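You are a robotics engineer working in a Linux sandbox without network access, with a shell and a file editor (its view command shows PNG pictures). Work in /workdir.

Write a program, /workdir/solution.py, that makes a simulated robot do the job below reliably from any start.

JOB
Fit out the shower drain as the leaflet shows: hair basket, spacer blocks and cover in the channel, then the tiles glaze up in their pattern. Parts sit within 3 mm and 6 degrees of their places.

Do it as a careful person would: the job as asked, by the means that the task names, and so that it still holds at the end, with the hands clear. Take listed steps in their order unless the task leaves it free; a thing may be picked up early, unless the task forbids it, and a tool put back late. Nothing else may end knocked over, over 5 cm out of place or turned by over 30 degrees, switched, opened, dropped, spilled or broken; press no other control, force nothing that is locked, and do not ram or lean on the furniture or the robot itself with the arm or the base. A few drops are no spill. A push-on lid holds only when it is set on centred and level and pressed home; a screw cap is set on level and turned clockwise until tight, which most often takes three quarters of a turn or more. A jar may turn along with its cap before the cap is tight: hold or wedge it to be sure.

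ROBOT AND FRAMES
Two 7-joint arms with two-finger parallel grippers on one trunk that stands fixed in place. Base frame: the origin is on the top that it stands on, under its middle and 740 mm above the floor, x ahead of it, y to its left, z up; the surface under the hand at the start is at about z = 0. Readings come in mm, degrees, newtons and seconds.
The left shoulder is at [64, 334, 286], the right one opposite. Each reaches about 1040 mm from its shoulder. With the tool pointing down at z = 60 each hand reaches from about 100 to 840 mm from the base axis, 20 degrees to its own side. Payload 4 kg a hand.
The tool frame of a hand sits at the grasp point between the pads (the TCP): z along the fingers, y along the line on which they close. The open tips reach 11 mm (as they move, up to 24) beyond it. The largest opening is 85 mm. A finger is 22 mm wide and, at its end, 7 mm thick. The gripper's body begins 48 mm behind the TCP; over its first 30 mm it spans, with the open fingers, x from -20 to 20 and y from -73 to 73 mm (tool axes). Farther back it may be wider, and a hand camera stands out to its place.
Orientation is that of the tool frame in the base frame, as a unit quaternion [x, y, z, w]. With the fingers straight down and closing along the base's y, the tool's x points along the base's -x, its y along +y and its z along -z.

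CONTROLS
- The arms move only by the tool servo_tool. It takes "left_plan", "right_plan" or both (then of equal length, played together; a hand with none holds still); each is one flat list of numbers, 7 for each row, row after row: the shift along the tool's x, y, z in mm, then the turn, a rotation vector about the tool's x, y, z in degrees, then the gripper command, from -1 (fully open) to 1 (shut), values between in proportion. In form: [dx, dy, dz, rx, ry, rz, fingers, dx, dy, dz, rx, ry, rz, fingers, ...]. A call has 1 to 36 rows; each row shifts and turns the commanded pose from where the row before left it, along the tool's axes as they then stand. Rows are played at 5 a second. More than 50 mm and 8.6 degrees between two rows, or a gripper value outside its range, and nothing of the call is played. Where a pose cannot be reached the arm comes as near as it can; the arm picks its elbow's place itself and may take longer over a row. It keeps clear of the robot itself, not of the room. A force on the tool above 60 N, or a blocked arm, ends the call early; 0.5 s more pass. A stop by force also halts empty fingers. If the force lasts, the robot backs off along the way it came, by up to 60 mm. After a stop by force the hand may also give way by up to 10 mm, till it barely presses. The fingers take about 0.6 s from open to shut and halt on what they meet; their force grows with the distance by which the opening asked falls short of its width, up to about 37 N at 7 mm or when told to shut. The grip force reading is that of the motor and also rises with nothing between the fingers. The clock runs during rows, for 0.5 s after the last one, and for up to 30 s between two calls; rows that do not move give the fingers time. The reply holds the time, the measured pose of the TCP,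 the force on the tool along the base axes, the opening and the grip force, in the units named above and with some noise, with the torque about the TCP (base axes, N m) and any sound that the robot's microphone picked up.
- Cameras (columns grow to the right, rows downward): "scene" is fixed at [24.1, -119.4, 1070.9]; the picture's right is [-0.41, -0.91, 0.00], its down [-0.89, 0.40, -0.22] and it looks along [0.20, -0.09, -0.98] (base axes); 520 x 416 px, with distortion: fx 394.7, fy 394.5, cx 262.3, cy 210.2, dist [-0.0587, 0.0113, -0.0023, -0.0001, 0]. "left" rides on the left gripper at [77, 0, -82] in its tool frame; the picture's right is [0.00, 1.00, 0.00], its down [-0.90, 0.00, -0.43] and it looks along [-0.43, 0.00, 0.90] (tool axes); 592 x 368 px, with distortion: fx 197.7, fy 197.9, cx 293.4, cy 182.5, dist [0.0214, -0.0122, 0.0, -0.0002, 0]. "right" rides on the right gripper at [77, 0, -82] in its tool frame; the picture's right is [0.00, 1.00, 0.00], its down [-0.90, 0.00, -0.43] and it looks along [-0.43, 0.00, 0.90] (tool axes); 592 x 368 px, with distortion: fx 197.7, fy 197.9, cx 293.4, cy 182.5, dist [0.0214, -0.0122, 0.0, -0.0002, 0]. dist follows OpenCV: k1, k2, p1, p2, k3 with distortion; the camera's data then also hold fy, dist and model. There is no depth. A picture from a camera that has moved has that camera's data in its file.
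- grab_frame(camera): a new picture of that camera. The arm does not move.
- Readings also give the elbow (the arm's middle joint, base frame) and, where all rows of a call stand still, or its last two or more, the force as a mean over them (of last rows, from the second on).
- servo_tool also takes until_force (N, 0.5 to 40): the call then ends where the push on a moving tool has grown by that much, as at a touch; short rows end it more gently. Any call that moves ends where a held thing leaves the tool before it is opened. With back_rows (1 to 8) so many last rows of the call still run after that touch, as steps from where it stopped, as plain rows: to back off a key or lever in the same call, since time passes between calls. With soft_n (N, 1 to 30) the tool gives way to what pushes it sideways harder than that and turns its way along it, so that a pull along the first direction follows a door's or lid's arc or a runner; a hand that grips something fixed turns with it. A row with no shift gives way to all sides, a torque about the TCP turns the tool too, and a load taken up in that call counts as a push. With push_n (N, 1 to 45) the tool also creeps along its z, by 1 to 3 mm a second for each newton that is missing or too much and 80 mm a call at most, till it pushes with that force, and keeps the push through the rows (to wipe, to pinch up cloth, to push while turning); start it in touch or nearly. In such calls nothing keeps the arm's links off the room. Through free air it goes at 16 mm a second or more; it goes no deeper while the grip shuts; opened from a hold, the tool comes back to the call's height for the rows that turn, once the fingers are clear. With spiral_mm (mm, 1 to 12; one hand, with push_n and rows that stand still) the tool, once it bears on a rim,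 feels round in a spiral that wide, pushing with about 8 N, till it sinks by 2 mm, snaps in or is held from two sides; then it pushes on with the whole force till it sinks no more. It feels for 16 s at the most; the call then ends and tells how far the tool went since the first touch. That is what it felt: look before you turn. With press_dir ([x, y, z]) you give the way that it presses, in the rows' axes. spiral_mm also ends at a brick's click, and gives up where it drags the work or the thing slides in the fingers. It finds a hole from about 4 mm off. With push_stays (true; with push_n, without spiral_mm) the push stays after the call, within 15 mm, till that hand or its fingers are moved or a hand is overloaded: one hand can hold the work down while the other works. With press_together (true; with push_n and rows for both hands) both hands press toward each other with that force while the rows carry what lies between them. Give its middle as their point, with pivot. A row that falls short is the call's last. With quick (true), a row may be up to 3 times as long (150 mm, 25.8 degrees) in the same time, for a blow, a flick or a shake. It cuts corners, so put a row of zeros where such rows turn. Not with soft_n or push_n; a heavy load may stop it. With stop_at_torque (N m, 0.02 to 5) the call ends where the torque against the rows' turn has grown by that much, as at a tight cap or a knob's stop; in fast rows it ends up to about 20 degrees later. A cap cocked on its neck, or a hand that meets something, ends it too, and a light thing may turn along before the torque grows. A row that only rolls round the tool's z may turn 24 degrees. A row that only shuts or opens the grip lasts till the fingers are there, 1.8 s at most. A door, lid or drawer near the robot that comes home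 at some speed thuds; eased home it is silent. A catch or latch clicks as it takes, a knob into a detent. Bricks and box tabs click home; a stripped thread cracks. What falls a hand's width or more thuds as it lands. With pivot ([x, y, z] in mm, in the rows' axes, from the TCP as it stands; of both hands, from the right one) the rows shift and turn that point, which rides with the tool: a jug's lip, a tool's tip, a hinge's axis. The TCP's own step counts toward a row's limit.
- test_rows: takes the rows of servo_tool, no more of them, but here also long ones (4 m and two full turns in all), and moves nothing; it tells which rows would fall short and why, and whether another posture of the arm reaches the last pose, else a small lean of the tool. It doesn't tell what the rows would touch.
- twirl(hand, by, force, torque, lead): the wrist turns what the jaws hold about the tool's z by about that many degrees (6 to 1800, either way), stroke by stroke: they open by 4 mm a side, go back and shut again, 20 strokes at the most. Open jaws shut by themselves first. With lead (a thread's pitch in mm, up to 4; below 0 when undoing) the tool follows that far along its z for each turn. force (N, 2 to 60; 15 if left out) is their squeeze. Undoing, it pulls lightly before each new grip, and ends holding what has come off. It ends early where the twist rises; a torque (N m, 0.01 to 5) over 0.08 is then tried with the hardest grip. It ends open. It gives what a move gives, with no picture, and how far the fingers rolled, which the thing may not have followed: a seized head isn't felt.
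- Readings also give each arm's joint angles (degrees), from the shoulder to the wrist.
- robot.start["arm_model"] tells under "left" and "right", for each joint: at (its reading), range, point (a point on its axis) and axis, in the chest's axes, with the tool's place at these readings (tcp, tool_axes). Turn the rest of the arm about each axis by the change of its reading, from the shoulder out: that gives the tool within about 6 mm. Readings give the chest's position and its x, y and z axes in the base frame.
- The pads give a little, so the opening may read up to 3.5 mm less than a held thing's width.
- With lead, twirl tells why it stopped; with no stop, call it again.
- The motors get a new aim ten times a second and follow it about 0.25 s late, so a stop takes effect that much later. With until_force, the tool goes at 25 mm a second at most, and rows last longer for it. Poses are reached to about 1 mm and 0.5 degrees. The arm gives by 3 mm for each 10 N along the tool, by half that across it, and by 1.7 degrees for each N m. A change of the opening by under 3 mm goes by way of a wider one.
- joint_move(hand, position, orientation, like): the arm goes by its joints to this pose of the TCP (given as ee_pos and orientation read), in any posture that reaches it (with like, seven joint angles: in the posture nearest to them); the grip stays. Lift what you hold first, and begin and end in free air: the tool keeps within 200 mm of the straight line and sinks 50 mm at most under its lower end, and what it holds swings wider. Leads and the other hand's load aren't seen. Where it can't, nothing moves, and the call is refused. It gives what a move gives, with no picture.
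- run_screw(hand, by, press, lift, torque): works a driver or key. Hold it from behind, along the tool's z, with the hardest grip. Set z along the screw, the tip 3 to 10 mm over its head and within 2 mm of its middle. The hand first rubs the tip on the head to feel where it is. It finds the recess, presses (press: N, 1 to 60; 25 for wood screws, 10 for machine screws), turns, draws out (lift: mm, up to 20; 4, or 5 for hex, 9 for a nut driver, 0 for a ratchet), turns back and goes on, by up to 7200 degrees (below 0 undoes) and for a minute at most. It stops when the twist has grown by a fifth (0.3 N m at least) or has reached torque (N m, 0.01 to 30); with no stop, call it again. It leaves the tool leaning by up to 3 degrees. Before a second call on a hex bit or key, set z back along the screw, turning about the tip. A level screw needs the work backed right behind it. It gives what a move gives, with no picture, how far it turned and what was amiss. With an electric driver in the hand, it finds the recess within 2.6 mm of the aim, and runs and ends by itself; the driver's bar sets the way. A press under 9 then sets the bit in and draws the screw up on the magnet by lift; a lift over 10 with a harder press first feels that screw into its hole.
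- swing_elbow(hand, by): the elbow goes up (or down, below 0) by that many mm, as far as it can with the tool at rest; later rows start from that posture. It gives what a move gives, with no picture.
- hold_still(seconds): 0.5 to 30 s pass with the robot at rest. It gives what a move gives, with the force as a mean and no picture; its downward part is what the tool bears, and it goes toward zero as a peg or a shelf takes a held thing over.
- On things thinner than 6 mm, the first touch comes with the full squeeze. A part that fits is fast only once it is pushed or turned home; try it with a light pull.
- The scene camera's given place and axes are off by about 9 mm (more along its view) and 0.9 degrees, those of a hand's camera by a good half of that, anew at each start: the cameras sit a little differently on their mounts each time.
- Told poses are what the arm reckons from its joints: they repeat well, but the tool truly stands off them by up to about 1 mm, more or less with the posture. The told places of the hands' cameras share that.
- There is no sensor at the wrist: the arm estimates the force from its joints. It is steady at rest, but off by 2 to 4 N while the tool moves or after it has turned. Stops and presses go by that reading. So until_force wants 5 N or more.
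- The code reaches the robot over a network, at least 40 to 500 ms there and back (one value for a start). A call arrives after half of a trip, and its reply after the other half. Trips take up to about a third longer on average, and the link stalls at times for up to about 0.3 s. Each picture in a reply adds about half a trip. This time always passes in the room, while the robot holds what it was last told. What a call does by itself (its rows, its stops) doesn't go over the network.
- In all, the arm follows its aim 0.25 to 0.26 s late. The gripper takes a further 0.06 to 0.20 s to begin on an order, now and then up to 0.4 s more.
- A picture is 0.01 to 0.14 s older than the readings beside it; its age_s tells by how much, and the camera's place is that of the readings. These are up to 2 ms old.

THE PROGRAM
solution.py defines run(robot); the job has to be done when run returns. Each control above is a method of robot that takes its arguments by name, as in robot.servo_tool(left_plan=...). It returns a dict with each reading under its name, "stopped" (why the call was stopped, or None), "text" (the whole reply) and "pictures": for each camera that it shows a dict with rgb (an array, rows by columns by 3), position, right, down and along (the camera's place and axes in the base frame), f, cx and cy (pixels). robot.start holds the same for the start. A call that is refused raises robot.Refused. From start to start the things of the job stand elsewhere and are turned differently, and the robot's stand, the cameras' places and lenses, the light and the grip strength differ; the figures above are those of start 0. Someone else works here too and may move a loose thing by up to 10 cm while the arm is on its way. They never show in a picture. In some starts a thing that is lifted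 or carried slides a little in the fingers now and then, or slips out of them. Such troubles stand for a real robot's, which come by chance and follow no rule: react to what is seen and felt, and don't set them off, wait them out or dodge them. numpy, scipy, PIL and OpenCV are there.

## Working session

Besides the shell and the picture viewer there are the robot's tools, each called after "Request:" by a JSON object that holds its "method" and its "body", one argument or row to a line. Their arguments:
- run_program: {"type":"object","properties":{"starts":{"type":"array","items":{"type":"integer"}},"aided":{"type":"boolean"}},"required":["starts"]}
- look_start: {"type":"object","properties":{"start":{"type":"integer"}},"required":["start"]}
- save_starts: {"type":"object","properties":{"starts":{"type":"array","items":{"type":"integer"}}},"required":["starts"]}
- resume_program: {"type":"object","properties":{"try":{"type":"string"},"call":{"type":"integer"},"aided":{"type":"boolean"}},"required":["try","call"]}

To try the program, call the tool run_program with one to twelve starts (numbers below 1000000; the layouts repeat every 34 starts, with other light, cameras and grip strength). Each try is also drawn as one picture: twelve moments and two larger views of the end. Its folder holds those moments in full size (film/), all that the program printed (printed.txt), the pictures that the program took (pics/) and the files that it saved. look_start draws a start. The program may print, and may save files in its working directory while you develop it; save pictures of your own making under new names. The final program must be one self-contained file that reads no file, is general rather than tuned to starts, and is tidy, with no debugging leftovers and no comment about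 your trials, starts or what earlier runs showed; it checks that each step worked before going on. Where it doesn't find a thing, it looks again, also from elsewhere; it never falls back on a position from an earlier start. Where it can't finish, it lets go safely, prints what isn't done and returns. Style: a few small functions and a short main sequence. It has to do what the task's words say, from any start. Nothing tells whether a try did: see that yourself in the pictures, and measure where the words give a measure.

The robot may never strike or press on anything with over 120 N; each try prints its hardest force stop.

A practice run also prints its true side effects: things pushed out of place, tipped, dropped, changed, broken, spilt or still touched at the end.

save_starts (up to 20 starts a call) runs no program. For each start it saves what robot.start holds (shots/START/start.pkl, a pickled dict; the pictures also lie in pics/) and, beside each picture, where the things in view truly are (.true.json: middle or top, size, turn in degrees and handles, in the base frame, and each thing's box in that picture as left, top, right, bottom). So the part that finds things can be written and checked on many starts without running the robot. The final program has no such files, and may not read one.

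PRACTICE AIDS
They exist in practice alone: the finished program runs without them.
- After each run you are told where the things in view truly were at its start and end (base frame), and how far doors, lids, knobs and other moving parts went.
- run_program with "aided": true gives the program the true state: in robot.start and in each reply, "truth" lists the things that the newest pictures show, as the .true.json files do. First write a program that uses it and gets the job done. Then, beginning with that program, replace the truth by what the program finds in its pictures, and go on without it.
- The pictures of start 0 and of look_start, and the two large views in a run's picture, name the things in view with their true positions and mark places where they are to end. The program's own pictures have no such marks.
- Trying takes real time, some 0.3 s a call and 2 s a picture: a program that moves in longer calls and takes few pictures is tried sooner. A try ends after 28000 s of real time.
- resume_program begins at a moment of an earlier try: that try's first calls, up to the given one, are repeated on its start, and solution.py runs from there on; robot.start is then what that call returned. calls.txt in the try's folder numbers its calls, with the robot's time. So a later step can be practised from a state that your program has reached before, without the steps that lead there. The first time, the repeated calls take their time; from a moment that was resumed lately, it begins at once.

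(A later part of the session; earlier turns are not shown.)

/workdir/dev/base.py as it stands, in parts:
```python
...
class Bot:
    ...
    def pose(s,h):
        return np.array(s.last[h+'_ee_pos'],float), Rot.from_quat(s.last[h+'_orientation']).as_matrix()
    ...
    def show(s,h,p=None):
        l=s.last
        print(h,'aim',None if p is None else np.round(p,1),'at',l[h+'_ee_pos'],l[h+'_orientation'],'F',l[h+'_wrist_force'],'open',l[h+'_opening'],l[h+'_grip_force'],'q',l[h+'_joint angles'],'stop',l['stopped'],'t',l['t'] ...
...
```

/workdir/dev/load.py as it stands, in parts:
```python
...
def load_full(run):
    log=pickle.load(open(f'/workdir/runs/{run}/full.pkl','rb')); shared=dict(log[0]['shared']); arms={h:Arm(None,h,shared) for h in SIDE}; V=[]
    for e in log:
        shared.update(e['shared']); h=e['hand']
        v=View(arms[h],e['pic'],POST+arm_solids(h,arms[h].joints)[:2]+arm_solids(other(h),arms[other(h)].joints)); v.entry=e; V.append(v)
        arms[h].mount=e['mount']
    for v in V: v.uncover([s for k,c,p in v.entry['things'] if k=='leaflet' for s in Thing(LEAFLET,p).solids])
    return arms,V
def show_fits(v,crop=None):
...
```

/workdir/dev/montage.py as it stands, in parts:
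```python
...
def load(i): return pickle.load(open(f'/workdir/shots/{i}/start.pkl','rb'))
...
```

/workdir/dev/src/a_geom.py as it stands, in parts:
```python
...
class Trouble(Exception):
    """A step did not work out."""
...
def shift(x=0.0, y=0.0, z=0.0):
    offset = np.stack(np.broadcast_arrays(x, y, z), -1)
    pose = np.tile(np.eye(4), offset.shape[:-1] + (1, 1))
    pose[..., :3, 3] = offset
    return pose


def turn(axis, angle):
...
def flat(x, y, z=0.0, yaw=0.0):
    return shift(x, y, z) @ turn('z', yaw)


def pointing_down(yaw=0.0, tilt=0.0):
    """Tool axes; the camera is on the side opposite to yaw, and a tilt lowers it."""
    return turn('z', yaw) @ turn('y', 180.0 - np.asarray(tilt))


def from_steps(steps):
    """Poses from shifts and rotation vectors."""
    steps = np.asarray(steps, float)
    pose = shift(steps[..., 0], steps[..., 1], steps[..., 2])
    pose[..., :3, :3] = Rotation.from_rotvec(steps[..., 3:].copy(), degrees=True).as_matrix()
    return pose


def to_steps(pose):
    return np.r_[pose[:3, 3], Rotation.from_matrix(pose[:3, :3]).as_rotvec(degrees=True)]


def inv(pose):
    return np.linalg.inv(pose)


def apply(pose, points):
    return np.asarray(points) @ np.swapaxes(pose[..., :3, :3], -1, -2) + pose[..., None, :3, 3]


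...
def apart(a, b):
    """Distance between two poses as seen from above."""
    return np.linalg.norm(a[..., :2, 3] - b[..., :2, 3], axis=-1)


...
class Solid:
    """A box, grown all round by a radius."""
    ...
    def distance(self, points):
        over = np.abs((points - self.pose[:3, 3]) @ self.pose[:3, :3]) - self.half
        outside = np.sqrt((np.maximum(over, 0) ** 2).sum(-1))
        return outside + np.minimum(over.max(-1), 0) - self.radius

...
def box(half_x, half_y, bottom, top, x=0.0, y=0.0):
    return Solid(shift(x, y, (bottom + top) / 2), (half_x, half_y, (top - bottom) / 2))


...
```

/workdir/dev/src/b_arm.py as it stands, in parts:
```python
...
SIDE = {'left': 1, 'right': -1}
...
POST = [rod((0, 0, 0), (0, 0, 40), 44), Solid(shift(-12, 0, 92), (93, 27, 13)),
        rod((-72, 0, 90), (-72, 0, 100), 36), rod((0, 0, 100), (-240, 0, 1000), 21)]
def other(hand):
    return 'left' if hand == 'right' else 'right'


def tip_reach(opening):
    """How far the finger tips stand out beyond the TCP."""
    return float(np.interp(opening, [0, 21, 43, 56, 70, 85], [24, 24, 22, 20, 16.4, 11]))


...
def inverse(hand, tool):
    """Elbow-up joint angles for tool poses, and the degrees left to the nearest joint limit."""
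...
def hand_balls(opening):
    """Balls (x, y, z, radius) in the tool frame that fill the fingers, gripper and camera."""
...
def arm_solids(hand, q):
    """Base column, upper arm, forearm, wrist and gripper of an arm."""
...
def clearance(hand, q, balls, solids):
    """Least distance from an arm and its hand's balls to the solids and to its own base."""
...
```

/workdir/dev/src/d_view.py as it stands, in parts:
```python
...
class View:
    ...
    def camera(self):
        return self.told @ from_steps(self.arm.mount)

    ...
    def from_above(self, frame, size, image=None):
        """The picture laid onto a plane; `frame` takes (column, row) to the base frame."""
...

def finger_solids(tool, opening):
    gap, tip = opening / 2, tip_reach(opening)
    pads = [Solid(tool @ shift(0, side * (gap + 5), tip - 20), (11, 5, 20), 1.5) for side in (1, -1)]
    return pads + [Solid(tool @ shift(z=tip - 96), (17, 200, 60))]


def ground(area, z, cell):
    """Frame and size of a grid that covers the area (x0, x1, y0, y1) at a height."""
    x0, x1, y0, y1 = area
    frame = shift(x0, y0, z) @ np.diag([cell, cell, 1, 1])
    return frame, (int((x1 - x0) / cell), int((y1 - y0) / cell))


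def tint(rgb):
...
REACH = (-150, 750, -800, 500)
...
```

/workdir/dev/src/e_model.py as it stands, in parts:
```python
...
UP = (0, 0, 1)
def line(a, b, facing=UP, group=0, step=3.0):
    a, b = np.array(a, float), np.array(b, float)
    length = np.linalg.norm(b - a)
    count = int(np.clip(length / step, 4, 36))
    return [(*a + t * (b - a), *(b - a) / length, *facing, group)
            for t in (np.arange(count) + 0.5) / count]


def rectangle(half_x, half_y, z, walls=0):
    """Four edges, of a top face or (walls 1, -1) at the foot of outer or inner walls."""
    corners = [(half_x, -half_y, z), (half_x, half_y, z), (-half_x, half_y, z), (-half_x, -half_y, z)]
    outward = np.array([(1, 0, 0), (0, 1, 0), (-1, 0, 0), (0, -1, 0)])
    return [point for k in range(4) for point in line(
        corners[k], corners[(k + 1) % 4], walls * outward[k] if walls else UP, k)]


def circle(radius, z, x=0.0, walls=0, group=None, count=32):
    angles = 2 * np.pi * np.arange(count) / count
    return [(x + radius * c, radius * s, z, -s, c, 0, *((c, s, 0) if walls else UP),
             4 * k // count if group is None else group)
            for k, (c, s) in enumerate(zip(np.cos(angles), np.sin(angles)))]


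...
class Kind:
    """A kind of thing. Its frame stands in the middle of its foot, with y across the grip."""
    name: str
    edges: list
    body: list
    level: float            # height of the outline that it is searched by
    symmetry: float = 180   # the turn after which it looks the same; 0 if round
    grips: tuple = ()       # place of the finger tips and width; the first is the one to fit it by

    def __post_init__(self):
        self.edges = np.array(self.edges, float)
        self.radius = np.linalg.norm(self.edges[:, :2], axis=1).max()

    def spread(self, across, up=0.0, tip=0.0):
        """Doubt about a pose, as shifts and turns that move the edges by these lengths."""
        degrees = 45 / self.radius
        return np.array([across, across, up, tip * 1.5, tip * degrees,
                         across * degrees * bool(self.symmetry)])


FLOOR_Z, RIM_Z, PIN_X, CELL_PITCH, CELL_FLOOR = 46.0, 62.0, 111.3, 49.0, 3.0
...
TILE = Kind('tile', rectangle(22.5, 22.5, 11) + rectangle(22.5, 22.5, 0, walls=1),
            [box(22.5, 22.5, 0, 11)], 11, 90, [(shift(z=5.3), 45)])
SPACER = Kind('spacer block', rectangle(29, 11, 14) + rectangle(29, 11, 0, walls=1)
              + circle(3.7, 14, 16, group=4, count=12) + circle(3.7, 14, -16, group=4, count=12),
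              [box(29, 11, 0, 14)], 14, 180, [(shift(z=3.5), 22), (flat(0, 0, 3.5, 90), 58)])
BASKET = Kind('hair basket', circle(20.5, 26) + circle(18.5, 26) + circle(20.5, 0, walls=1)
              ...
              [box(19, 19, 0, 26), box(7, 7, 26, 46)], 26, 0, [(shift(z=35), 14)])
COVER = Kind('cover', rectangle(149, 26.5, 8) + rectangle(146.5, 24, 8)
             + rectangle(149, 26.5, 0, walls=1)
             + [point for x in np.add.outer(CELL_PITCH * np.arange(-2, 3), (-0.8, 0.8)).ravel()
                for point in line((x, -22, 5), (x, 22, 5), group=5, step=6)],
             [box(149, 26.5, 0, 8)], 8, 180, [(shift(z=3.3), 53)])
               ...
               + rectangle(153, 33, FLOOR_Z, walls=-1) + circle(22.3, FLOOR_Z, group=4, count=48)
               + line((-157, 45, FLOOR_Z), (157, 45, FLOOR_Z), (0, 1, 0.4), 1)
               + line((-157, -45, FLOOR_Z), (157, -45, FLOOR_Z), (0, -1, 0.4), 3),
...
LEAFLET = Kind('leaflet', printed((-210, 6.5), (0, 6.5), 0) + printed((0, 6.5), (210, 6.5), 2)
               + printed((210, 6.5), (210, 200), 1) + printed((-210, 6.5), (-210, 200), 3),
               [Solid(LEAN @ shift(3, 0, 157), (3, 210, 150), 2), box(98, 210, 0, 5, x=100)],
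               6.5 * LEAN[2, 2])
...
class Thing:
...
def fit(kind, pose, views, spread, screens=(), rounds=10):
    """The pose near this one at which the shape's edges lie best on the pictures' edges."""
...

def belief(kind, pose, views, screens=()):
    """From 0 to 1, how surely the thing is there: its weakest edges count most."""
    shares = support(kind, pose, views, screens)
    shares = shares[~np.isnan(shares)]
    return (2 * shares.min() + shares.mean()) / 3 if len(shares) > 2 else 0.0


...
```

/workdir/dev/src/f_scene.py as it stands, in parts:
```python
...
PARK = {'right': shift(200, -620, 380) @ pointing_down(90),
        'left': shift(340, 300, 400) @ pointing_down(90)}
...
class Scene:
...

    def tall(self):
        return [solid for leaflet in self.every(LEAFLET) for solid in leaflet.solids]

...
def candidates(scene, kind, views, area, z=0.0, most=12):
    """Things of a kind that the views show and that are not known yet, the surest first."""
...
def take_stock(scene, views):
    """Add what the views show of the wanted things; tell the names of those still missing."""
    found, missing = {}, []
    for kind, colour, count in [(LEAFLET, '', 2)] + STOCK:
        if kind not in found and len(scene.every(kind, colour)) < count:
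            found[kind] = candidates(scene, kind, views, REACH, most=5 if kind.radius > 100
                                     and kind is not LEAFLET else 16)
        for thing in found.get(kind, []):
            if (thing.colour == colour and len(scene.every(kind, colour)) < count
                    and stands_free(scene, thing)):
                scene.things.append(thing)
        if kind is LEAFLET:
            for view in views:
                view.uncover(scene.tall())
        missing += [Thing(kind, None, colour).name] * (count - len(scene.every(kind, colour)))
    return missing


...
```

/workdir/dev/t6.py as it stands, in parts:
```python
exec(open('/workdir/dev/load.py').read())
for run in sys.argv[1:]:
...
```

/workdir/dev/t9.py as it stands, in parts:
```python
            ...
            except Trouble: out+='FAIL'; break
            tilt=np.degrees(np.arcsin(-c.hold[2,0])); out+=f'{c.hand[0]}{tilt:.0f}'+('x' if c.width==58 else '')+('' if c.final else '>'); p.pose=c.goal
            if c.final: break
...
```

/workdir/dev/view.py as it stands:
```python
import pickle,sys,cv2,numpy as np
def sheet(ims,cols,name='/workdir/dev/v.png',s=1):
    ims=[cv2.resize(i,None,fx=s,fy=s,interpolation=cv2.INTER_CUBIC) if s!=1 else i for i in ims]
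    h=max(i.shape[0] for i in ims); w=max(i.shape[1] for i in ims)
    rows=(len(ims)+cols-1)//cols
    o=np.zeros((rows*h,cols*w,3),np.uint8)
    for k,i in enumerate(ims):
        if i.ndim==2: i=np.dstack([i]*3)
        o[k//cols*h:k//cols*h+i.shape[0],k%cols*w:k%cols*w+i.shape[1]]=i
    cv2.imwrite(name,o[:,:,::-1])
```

```bash
cd /workdir; cat > dev/show.py <<'E'
exec(open('/workdir/dev/load.py').read())
arms,V=load_full(sys.argv[1]); ims=[]
full='f' in sys.argv[2:]
for k in [a for a in sys.argv[2:] if a!='f']:
    im=np.ascontiguousarray(show_fits(V[int(k)],None if full else (120,736,312,872))); cv2.putText(im,k,(5,30),0,1,(0,255,255),2); ims.append(im)
sheet(ims,2 if full else 3,s=0.62 if full else 0.85)
E
python3 dev/show.py 008_start19 23 25 28 33 34 42
```

```text
(no output)
```

View /workdir/dev/v.png

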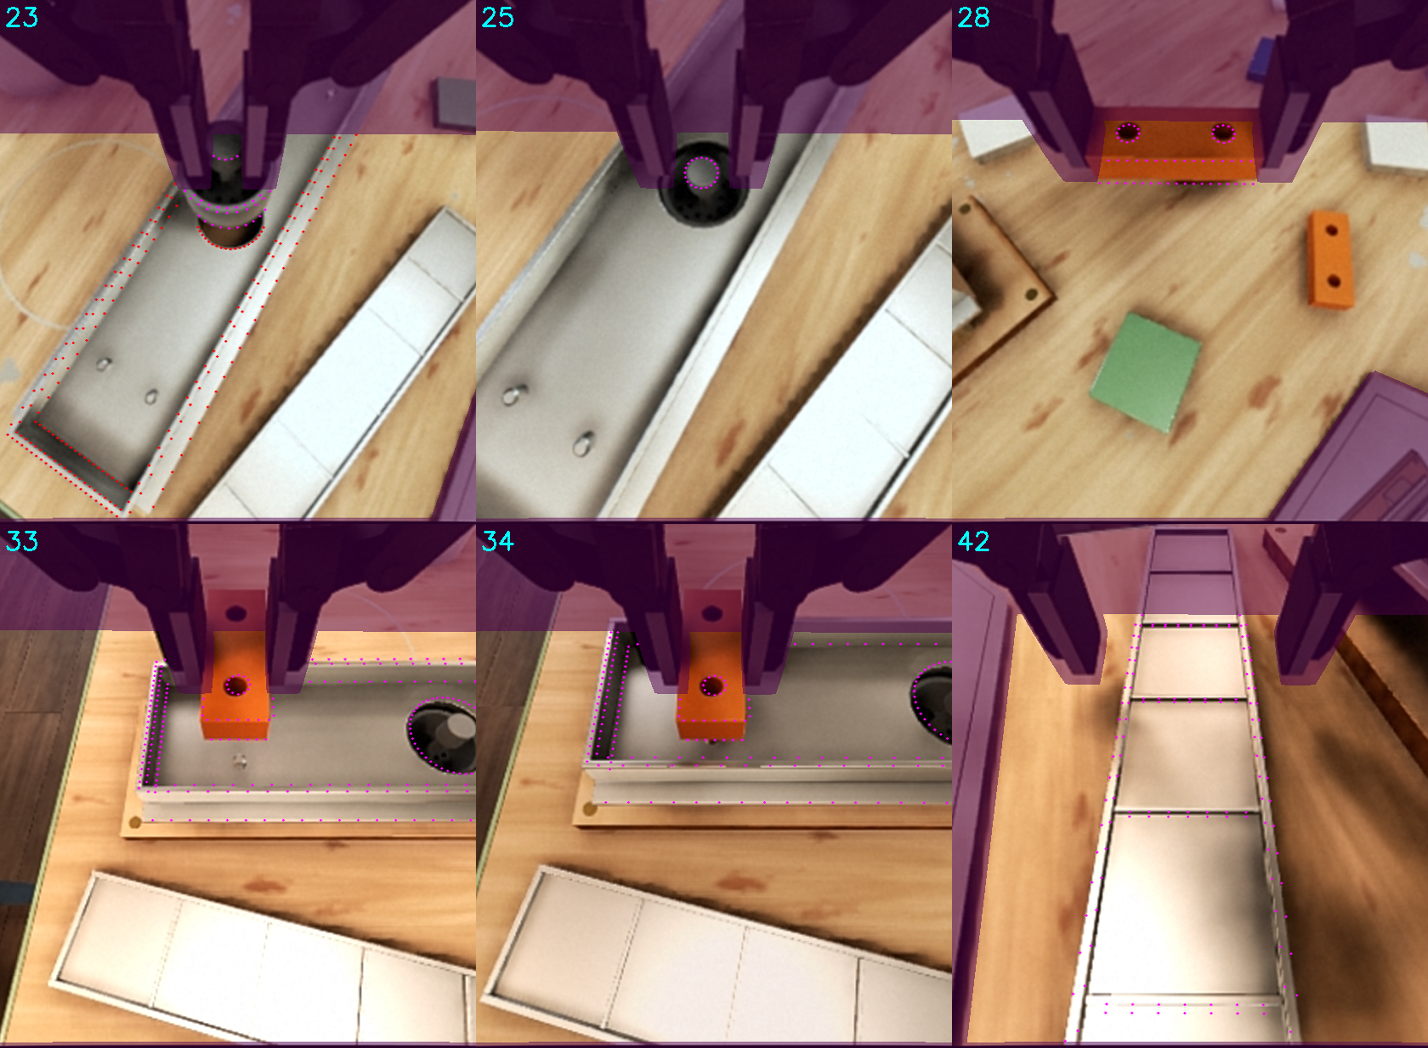

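```bash
cd /workdir; cat > dev/t12.py <<'E'
exec(open('/workdir/dev/load.py').read())
arms,V=load_full('008_start19')
C=flat(418.3,-433.8,0,76.8)
ims=[]
for k in (42,41,34,25):
    v=V[k]; v.open[:]=v.framed
    P=fit(COVER,C,[v],COVER.spread(1.5,1,.5)); print(k,to_steps(inv(C)@P),(inv(P)@v.camera)[:3,3])
    F=P@shift(-160,-35,3)@np.diag([.22,.22,1,1])
    im=v.from_above(F,(1454,318)).copy(); im=np.uint8(255*(im/255.)**2.2)
    for x in np.arange(-3,4)*49: cv2.line(im,(int((x+160)/.22),140),(int((x+160)/.22),175),(255,0,0),1)
    ims.append(im)
sheet(ims,1)
E
python3 dev/t12.py
```

```text
42 [-1.22 -0.21 -1.07  0.17 -0.21  0.  ] [ 93.17   2.67 108.93]
41 [-0.08  0.05 -0.08  0.23  0.   -0.02] [ 92.2    3.93 189.37]
34 [-0.87  0.67 -0.74  0.02  0.05  0.07] [-64.35  31.1  174.64]
25 [-1.28  3.87 -0.26 -0.2  -0.   -0.01] [-14.26  85.63 190.98]
```

View /workdir/dev/v.png

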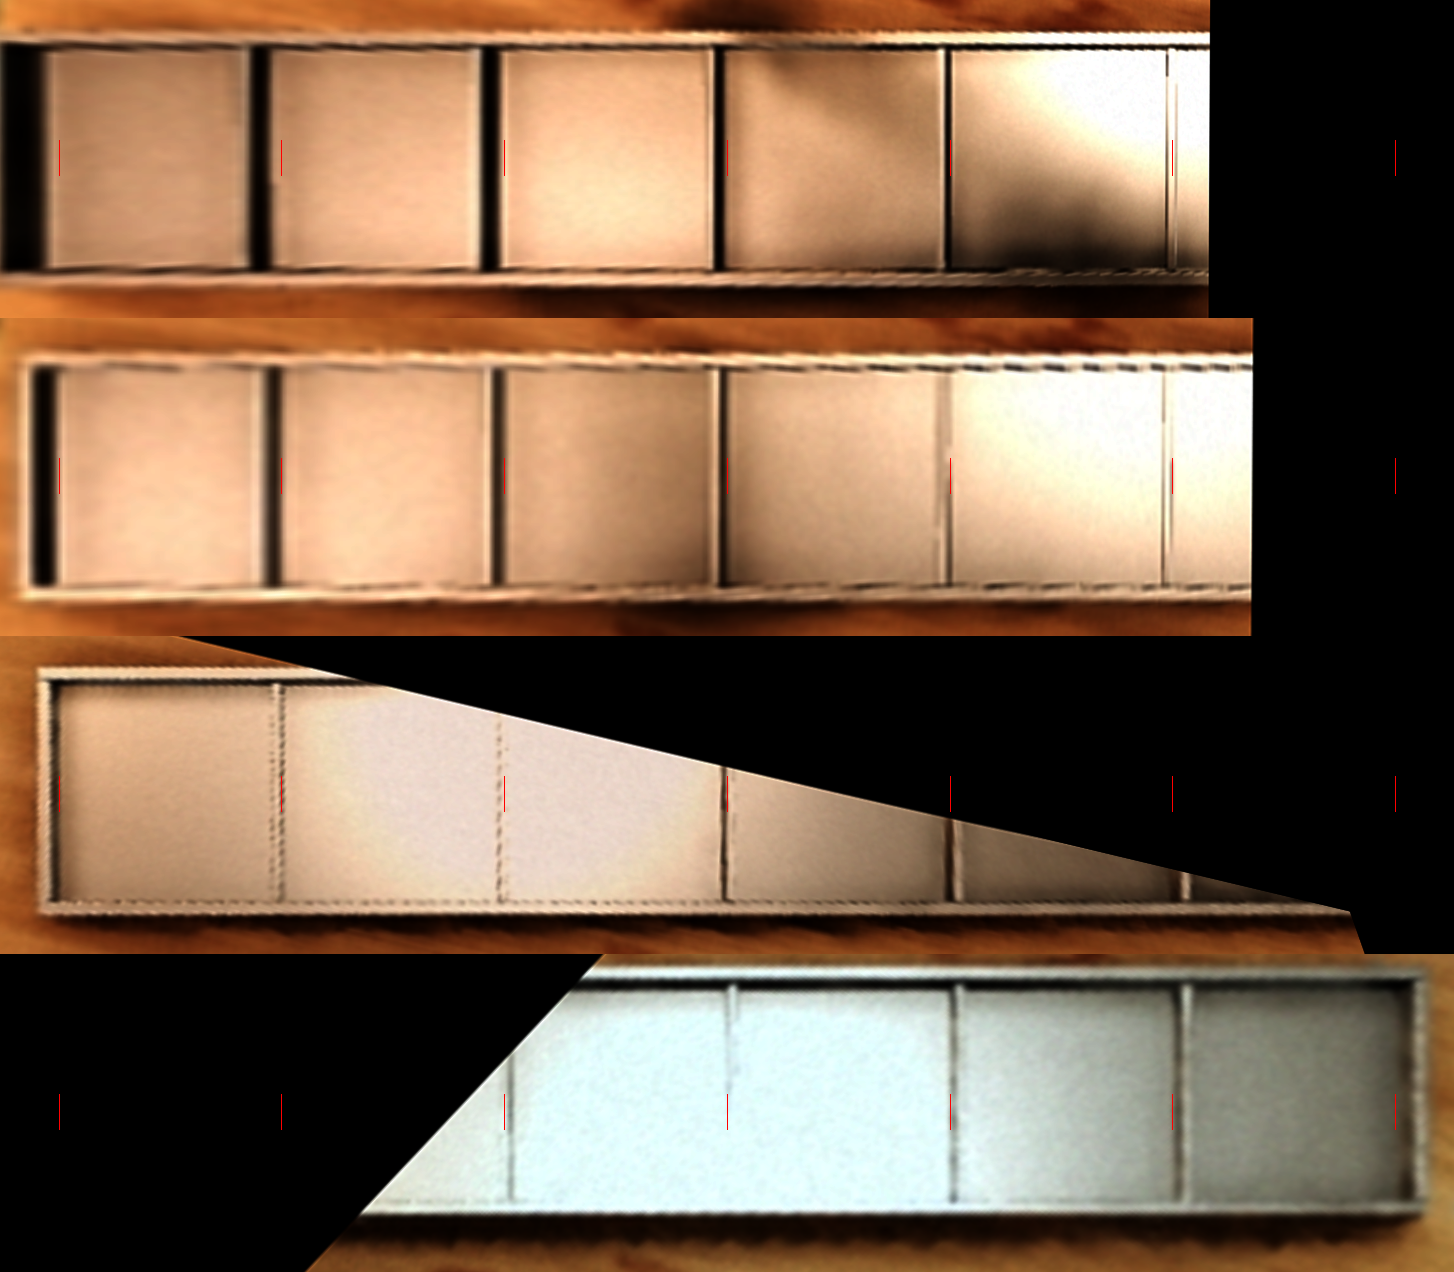

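```bash
cd /workdir
python3 - <<'E'
p='/workdir/dev/src/d_view.py'; s=open(p).read()
a=s.index("def finger_solids"); b=s.index("def ground")
s=s[:a]+'''def finger_solids(tool, opening):
    """What the gripper hides from its own camera."""
    gap, tip = opening / 2, tip_reach(opening)
    parts = [box(22, 80, -90, -46)]
    for side in (1, -1):
        parts += [box(11.5, 4.5, tip - 38, tip - 1, y=side * (gap + 3.5)),
                  box(8, 5, tip - 38, tip - 8, y=side * (gap + 9)),
                  box(20, 9, -60, tip - 37, y=side * (gap + 7)),
                  box(15, 30, -60, tip - 42, y=side * (gap + 20))]
    return [Solid(tool @ part.pose, part.half, 0.7) for part in parts]


'''+s[b:]
open(p,'w').write(s)

p='/workdir/dev/src/e_model.py'; s=open(p).read()
a=s.index("COVER = Kind("); b=s.index("               + line((-157, 45")
s=s[:a]+'''COVER = Kind('cover', rectangle(149, 26.5, 8) + rectangle(149, 26.5, 0, walls=1)
             + rectangle(146, 23.5, 8, walls=-1) + rectangle(146, 23.5, CELL_FLOOR, walls=-1)
             + [point for x in CELL_PITCH * np.arange(-2, 3) for side in (1, -1) for z in (3, 6)
                for point in line((x + side, -21, z), (x + side, 21, z), (side, 0, 0), 5, step=5)],
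             [box(149, 26.5, 0, 8)], 8, 180, [(shift(z=3.3), 53)], (CELL_PITCH / 2, 0, CELL_FLOOR))
CHANNEL = Kind('channel', rectangle(156, 36, RIM_Z) + rectangle(153, 33, RIM_Z, walls=-1)
               + rectangle(153, 33, FLOOR_Z, walls=-1) + circle(22.3, FLOOR_Z, group=4, count=48)
'''+s[b:]
s=s.replace("[(shift(z=5.3), 45)])","[(shift(z=5.3), 45)], (0, 0, 11))")
s=s.replace("(flat(0, 0, 3.5, 90), 58)])","(flat(0, 0, 3.5, 90), 58)],\n              (0, 0, 14))")
s=s.replace('''the first is the one to fit it by
''','''the first is the one to fit it by
    touch: tuple = ()       # where a finger presses on it to drag it
''')
s=s.replace('"""Four edges, of a top face or (walls 1, -1) at the foot of outer or inner walls."""','"""Four edges, of a top face or (walls 1, -1) of outer or inner walls."""')
s=s.replace('''def belief(kind, pose, views, screens=()):''','''def belief(kind, pose, views, screens=(), groups=3):''').replace("if len(shares) > 2 else 0.0","if len(shares) >= groups else 0.0")
s=s.replace("count = int(np.clip(length / step, 4, 36))","count = int(np.clip(length / step, 4, 48))")
open(p,'w').write(s)

p='/workdir/dev/src/f_scene.py'; s=open(p).read()
s=s.replace('''            found[kind] = candidates(scene, kind, views, REACH, most=5 if kind.radius > 100
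                                     and kind is not LEAFLET else 16)
''','''            area = (200, *REACH[1:]) if kind is LEAFLET else REACH
            found[kind] = candidates(scene, kind, views, area, most=40 if kind is LEAFLET else 14)
''')
s=s.replace('''    def tall(self):''','''    def around(self, part, pose):
        """The solids near a part at a pose, without those that it stands on or in."""
        below = pose[:3, 3] - np.outer(np.arange(0, 70, 3), UP)
        return [solid for solid in self.solids(part) if 0 < solid.distance(below).min() < 350]

    def tall(self):''')
open(p,'w').write(s)
E
cat > dev/src/g_plan.py <<'E'


# ---------------------------------------------------------------- choosing how to move a part

TILTS = np.array([0, -10, 10, -17, 17, -24, 24, -31, 31, -38, 38])
TILT_COST = (TILTS / np.where(TILTS < 0, 25, 21)) ** 2
RELAY_COST, DRAG_COST, PLAY, HOVER_Z = 3.0, 4.0, 10.0, 100.0


@dataclass
class Way:
    """One hand's way of taking a part to a pose; without a width it drags the part."""
    cost: float
    hand: str = ''
    width: float = 0.0
    hold: np.ndarray = None     # the tool in the part's frame
    goal: np.ndarray = None
    final: bool = False
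    up: tuple = UP              # the line along which the hand comes and goes

    def lift(self, height):
        return shift(*np.multiply(self.up, height))


def headroom(pose):
    """The height that lifts a part over all that lies about."""
    return max(HOVER_Z - pose[2, 3], 35)


def awkwardness(hand, tools, opening, solids):
    """A cost for each path of tool poses (first axis), infinite where the arm cannot take it."""
    q, room = inverse(hand, tools)
    room = room.min(0)
    parked = arm_solids(other(hand), inverse(other(hand), PARK[other(hand)])[0])
    gap = np.zeros(room.shape)
    gap[room > 2] = clearance(hand, q[:, room > 2], hand_balls(opening), POST + parked + solids).min(0)
    cost = 3 / room.clip(2) + 8 / (gap.clip(0) + 1) + abs(q[0, ..., 6]) / 400
    return np.where(gap > 1, cost, np.inf)


def holds(grip, width, turns):
    """Tool poses in a part's frame, for each tilt about the closing line and each turn."""
    slope = np.sin(np.radians(TILTS))[:, None]
    return (turn('z', turns) @ grip @ shift(14 * slope, 0, 11 * abs(slope))
            @ pointing_down(0, TILTS[:, None]) @ shift(z=-tip_reach(width)))


def efforts(scene, part, pose, turns):
    """Cost of holding a part at a pose, by grip, hand, tilt and turn."""
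    path = shift(z=np.linspace(0, headroom(pose), 5))[:, None, None] @ pose
    solids = scene.around(part, pose)
    return TILT_COST[:, None] / 2 + [
        [awkwardness(hand, path @ holds(grip, width, turns), width + PLAY, solids) for hand in SIDE]
        for grip, width in part.kind.grips]


def room_for(scene, part, pose):
    """The gap between a part at a pose and all else."""
    solids = POST + scene.solids(part) + [arm_solids(hand, np.zeros(7))[0] for hand in SIDE]
    points = Thing(part.kind, pose).points
    return min(solid.distance(points).min() for solid in solids)


def free_spots(scene, part):
    """Poses on the table at which a part can be set down for a change of grip."""
    yaws = np.arange(0, max(part.kind.symmetry, 1), 45)
    poses = [flat(x, y, 0, yaw) for x, y in scene.spots for yaw in yaws]
    return [pose for pose in poses if room_for(scene, part, pose) > 22]


def carry(kind, here, turns, there, seats, goal):
    """The easiest way between two poses with these efforts."""
    costs = here.min(-1) + there.min(-1)
    choice = np.unravel_index(costs.argmin(), costs.shape)
    (grip, width), taken, left = kind.grips[choice[0]], here[choice].argmin(), there[choice].argmin()
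    return Way(costs.min(), list(SIDE)[choice[1]], width, holds(grip, width, turns)[choice[2], taken],
               goal @ turn('z', seats[left] - turns[taken]))


def touches(part):
    """Poses of a shut hand whose lowest corner is on the part, and lines to come along."""
    lean, toward, spin = np.reshape(np.meshgrid(np.arange(0, 50, 8), np.arange(0, 360, 30),
                                                np.arange(0, 360, 30)), (3, -1))
    axes = pointing_down(toward, lean) @ turn('z', spin + toward)
    corner = np.clip(-8 * axes[:, 2, :2], -1, 1) * (11, 7)
    tools = shift(*apply(part.pose, [part.kind.touch])[0]) @ axes @ shift(*-corner.T, -tip_reach(0))
    ups = np.r_[np.tile(UP, (len(tools), 1)), axes[:, :3, 2] / axes[:, 2:3, 2]]
    return np.r_[tools, tools], ups, np.r_[lean, lean + 1]


def drags(scene, part, onward, random):
    """Ways to slide a part to where it is easier to grip; `onward` rates such a pose."""
    goals = []
    for heading in np.radians(np.arange(0, 360, 30)):
        needed = min(4, room_for(scene, part, part.pose) - 0.5)
        for length in (20, 40, 60, 90, 120, 150):
            step = shift(length * np.cos(heading), length * np.sin(heading))
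            goal = step @ part.pose
            if (room_for(scene, part, goal) < needed
                    or np.linalg.norm(scene.spots - goal[:2, 3], axis=1).min() > 50):
                break
            goals.append((onward(goal) + length / 60 + 10 / (room_for(scene, part, goal) + 3), step))
    goals = sorted((goal for goal in goals if goal[0] < np.inf), key=lambda goal: goal[0])[:12]
    tools, ups, leans = touches(part)
    rise = shift(*np.moveaxis(np.multiply.outer(np.linspace(0, HOVER_Z, 7), ups), -1, 0)) @ tools
    solids = scene.around(part, part.pose)
    for hand in SIDE if goals else ():
        start = awkwardness(hand, rise, 0, solids) + (leans / 25) ** 2 + random(len(tools))
        best = np.argsort(start)[:60]
        for rest, step in goals if start.min() < np.inf else ():
            across = from_steps(np.outer((0.25, 0.5, 0.75), to_steps(step)))[:, None] @ tools[best]
            costs = start[best] + awkwardness(hand, np.r_[across, step @ rise[:, best]], 0, solids)
            k = best[costs.argmin()]
            yield Way(DRAG_COST + costs.min() / 2 + rest, hand, 0, inv(part.pose) @ tools[k],
                      step @ part.pose, up=ups[k])


def plan(scene, part, target, doubt):
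    """The next step toward a target: carry it there, change the grip first, or drag it free.

    `doubt` shuffles the choice, so that a step that failed is tried in another way.
    """
    kind, generator = part.kind, np.random.default_rng(doubt)
    turns = np.arange(0, 360, kind.symmetry or 30)
    seats = turns[::2] if kind is TILE else turns

    def random(shape):
        return min(doubt, 3) * generator.random(shape)

    def onward(pose):
        costs = efforts(scene, part, pose, turns)
        return min(carry(kind, costs, turns, there, seats, target).cost, costs.min() + RELAY_COST + 2)

    here, there = efforts(scene, part, part.pose, turns), efforts(scene, part, target, seats)
    here += random(here.shape)
    there += random(there.shape) / 2 + 1.5 * TILT_COST[:, None]
    there[1:] = np.inf
    best = carry(kind, here, turns, there, seats, target)
    best.final = True
    for spot in free_spots(scene, part) if best.cost > here.min() + RELAY_COST else ():
        between = efforts(scene, part, spot, turns)
        way = carry(kind, here, turns, between, turns, spot)
        way.cost += (carry(kind, between, turns, there, seats, target).cost + RELAY_COST
                     + apart(spot, target) / 1000)
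        best = min(best, way, key=lambda way: way.cost)
    if kind.touch and abs(part.pose[2, 3]) < 3 and best.cost > there.min() + DRAG_COST + 2:
        best = min([best, *drags(scene, part, onward, random)], key=lambda way: way.cost)
    if np.isinf(best.cost):
        raise Trouble(f'no hand can bring the {part.name}')
    return best
E
sed -i "s/tilt=np.degrees(np.arcsin(-c.hold\[2,0\])); out+=f'{c.hand\[0\]}{tilt:.0f}'+/tilt=np.degrees(np.arcsin(-c.hold[2,0])); out+=(f'{c.hand[0]}{tilt:.0f}' if c.width else f'DRAG[{c.hand[0]}{np.degrees(np.arccos(-c.hold[2,2])):.0f} {np.int32(c.goal[:2,3]-p.pose[:2,3])} {c.cost:.0f}]')+/" dev/t9.py
time python3 dev/t9.py
```

```text
 0 [ 295. -483.]  H:l-31 S:l0>r10 S:r17 C:r0 G:r0 G:r17 W:r0 W:r0 B:l-10 B:r0 4.7s
 1 [ 295. -383.]  H:r10 S:l0 S:r24 C:r10 G:l-10 G:r0 W:l0 W:r0 B:l0 B:r0 2.6s
 2 [ 295. -383.]  H:r10 S:r24 S:r17 C:r10 G:l-10 G:r10 W:l0 W:r0 B:l0 B:r0 4.4s
 3 [ 195. -183.]  H:l0 S:r17x>l0 S:l0 C:l0 G:DRAG[r32 [-60   0] 9]>l0 G:l0 W:r0 W:r-24 B:r0 B:l0 7.3s
 4 [ 295. -483.]  H:r10 S:r10 S:l10x>r0 C:r0 G:r10 G:r17 W:l17 W:r0 B:l-10 B:r0 2.3s
 5 [ 195. -183.]  H:r10 S:l0 S:l10x>l0 C:l0 G:l10 G:r-17 W:r0 W:l0 B:l0 B:l0 2.9s
 6 [ 245. -283.]  H:l0 S:l0 S:r10 C:l0 G:l0 G:l0 W:l0 W:l-10 B:l0 B:l-10 0.8s
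 7 [ 295. -383.]  H:r10 S:l0 S:r24 C:r10 G:l-10 G:r0 W:l0 W:r0 B:l0 B:r0 1.9s
 8 [ 295. -383.]  H:l-10 S:l0 S:r17 C:r10 G:l-10 G:r0 W:l-10 W:r0 B:l0 B:r0 0.7s
 9 [ 295. -383.]  H:r10 S:l0 S:r17 C:DRAG[r0 [ 17 -10] 9]>r10 G:l-10 G:r0 W:l-10 W:r10 B:l0 B:r10 4.7s
10 [ 195. -383.]  H:l-10 S:r31x>l0 S:r10 C:l-31 G:l0 G:l-10 W:l0 W:l-17 B:l10 B:r10 4.5s
11 [ 295. -383.]  H:r10 S:l0 S:r17 C:DRAG[r8 [10 17] 10]>l-10 G:l-10 G:r0 W:l0 W:l-24 B:l0 B:r-10 5.2s
12 [ 295. -483.]  H:r10 S:r10 S:r0 C:r0 G:r0 G:r24 W:r0 W:r0 B:l-10 B:r0 1.8s
13 [ 295. -483.]  H:r17 S:r24 S:r0 C:r0 G:r0 G:r24 W:l17 W:r0 B:l-10 B:r0 4.1s
14 [ 195. -233.]  H:l0 S:l0 S:l0 C:DRAG[l8 [40  0] 8]>l0 G:l0 G:l0 W:r10 W:l-10 B:l0 B:l0 4.4s
15 [ 245. -333.]  H:l0 S:l0 S:r24 C:l-10 G:l0 G:l-10 W:l10 W:l-10 B:l0 B:r-10 2.6s
16 [ 295. -383.]  H:r10 S:l0 S:DRAG[l16 [-20  34] 14]>l0x>r0 C:r10 G:r24 G:l-17 W:l0 W:r0 B:l0 B:r0 6.3s
17 [ 295. -383.]  H:r10 S:l0 S:r24 C:DRAG[r0 [20  0] 9]>r10 G:l-10 G:r10 W:l0 W:r-10 B:l0 B:r0 6.9s
18 [ 295. -383.]  H:r10 S:l0 S:DRAG[l24 [  0 -40] 12]>r24 C:r10 G:l-10 G:l-17 W:l0 W:l-24 B:l0 B:r0 7.6s
19 [ 295. -383.]  H:r10 S:l0 S:r0 C:r10 G:l-10 G:r0 W:l0 W:r10 B:l0 B:r0 0.7s
20 [ 245. -433.]  H:r10 S:l0 S:l10>r0 C:r10 G:l-10 G:r10 W:l-17 W:r10 B:l0 B:r10 2.3s
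21 [ 295. -383.]  H:l-10 S:l0 S:r38>r0 C:r10 G:l-10 G:r0 W:l0 W:r0 B:l-10 B:r0 5.4s
22 [ 295. -383.]  H:l-10 S:l0 S:l10>r0 C:r10 G:l-10 G:r0 W:l0 W:r0 B:l0 B:r0 2.7s
23 [ 295. -383.]  H:l-10 S:l0 S:r10 C:r10 G:l-10 G:r10 W:l0 W:l-24 B:l0 B:r0 2.4s
24 [ 245. -283.]  H:l0 S:l0 S:r10 C:l0 G:l0 G:l0 W:l0 W:l-10 B:l0 B:l-10 0.7s
25 [ 295. -383.]  H:l-10 S:l0 S:l10>r0 C:r10 G:l-10 G:DRAG[l8 [ 17 -10] 8]>l-17 W:l0 W:r0 B:l0 B:r0 7.7s
26 [ 295. -483.]  H:r0 S:r24 S:l-10>r0 C:r0 G:r0 G:r10 W:l17 W:r0 B:l-10 B:r0 3.5s
27 [ 295. -483.]  H:r0 S:r10 S:r24 C:r0 G:r0 G:r0 W:l-17 W:r0 B:l-10 B:r10 1.7s
28 [ 295. -483.]  H:r10 S:r10 S:r10x>r10 C:r0 G:r0 G:r0 W:l-17 W:r0 B:l-10 B:l0>r0 8.3s
29 [ 295. -383.]  H:r10 S:l0 S:l-38>r0 C:r10 G:l-10 G:r0 W:l0 W:r10 B:l10 B:r0 6.5s
30 [ 245. -283.]  H:l0 S:l0 S:r10 C:l0 G:l0 G:l0 W:l0 W:l-10 B:l0 B:l-10 0.8s
31 [ 295. -383.]  H:r0 S:l0 S:r0 C:r10 G:l-10 G:r10 W:l0 W:r0 B:l0 B:DRAG[l8 [-60   0] 8]>r0 4.4s
32 [ 295. -383.]  H:r10 S:l0 S:l0>r0 C:r10 G:l-10 G:DRAG[l16 [-20  34] 9]>l-17 W:l0 W:r10 B:l0 B:r0 5.5s
33 [ 295. -383.]  H:r10 S:l0 S:r10 C:r10 G:l-10 G:r0 W:l0 W:l-24 B:l0 B:r0 2.6s
real	2m11.170s
user	2m10.874s
sys	0m0.440s
```

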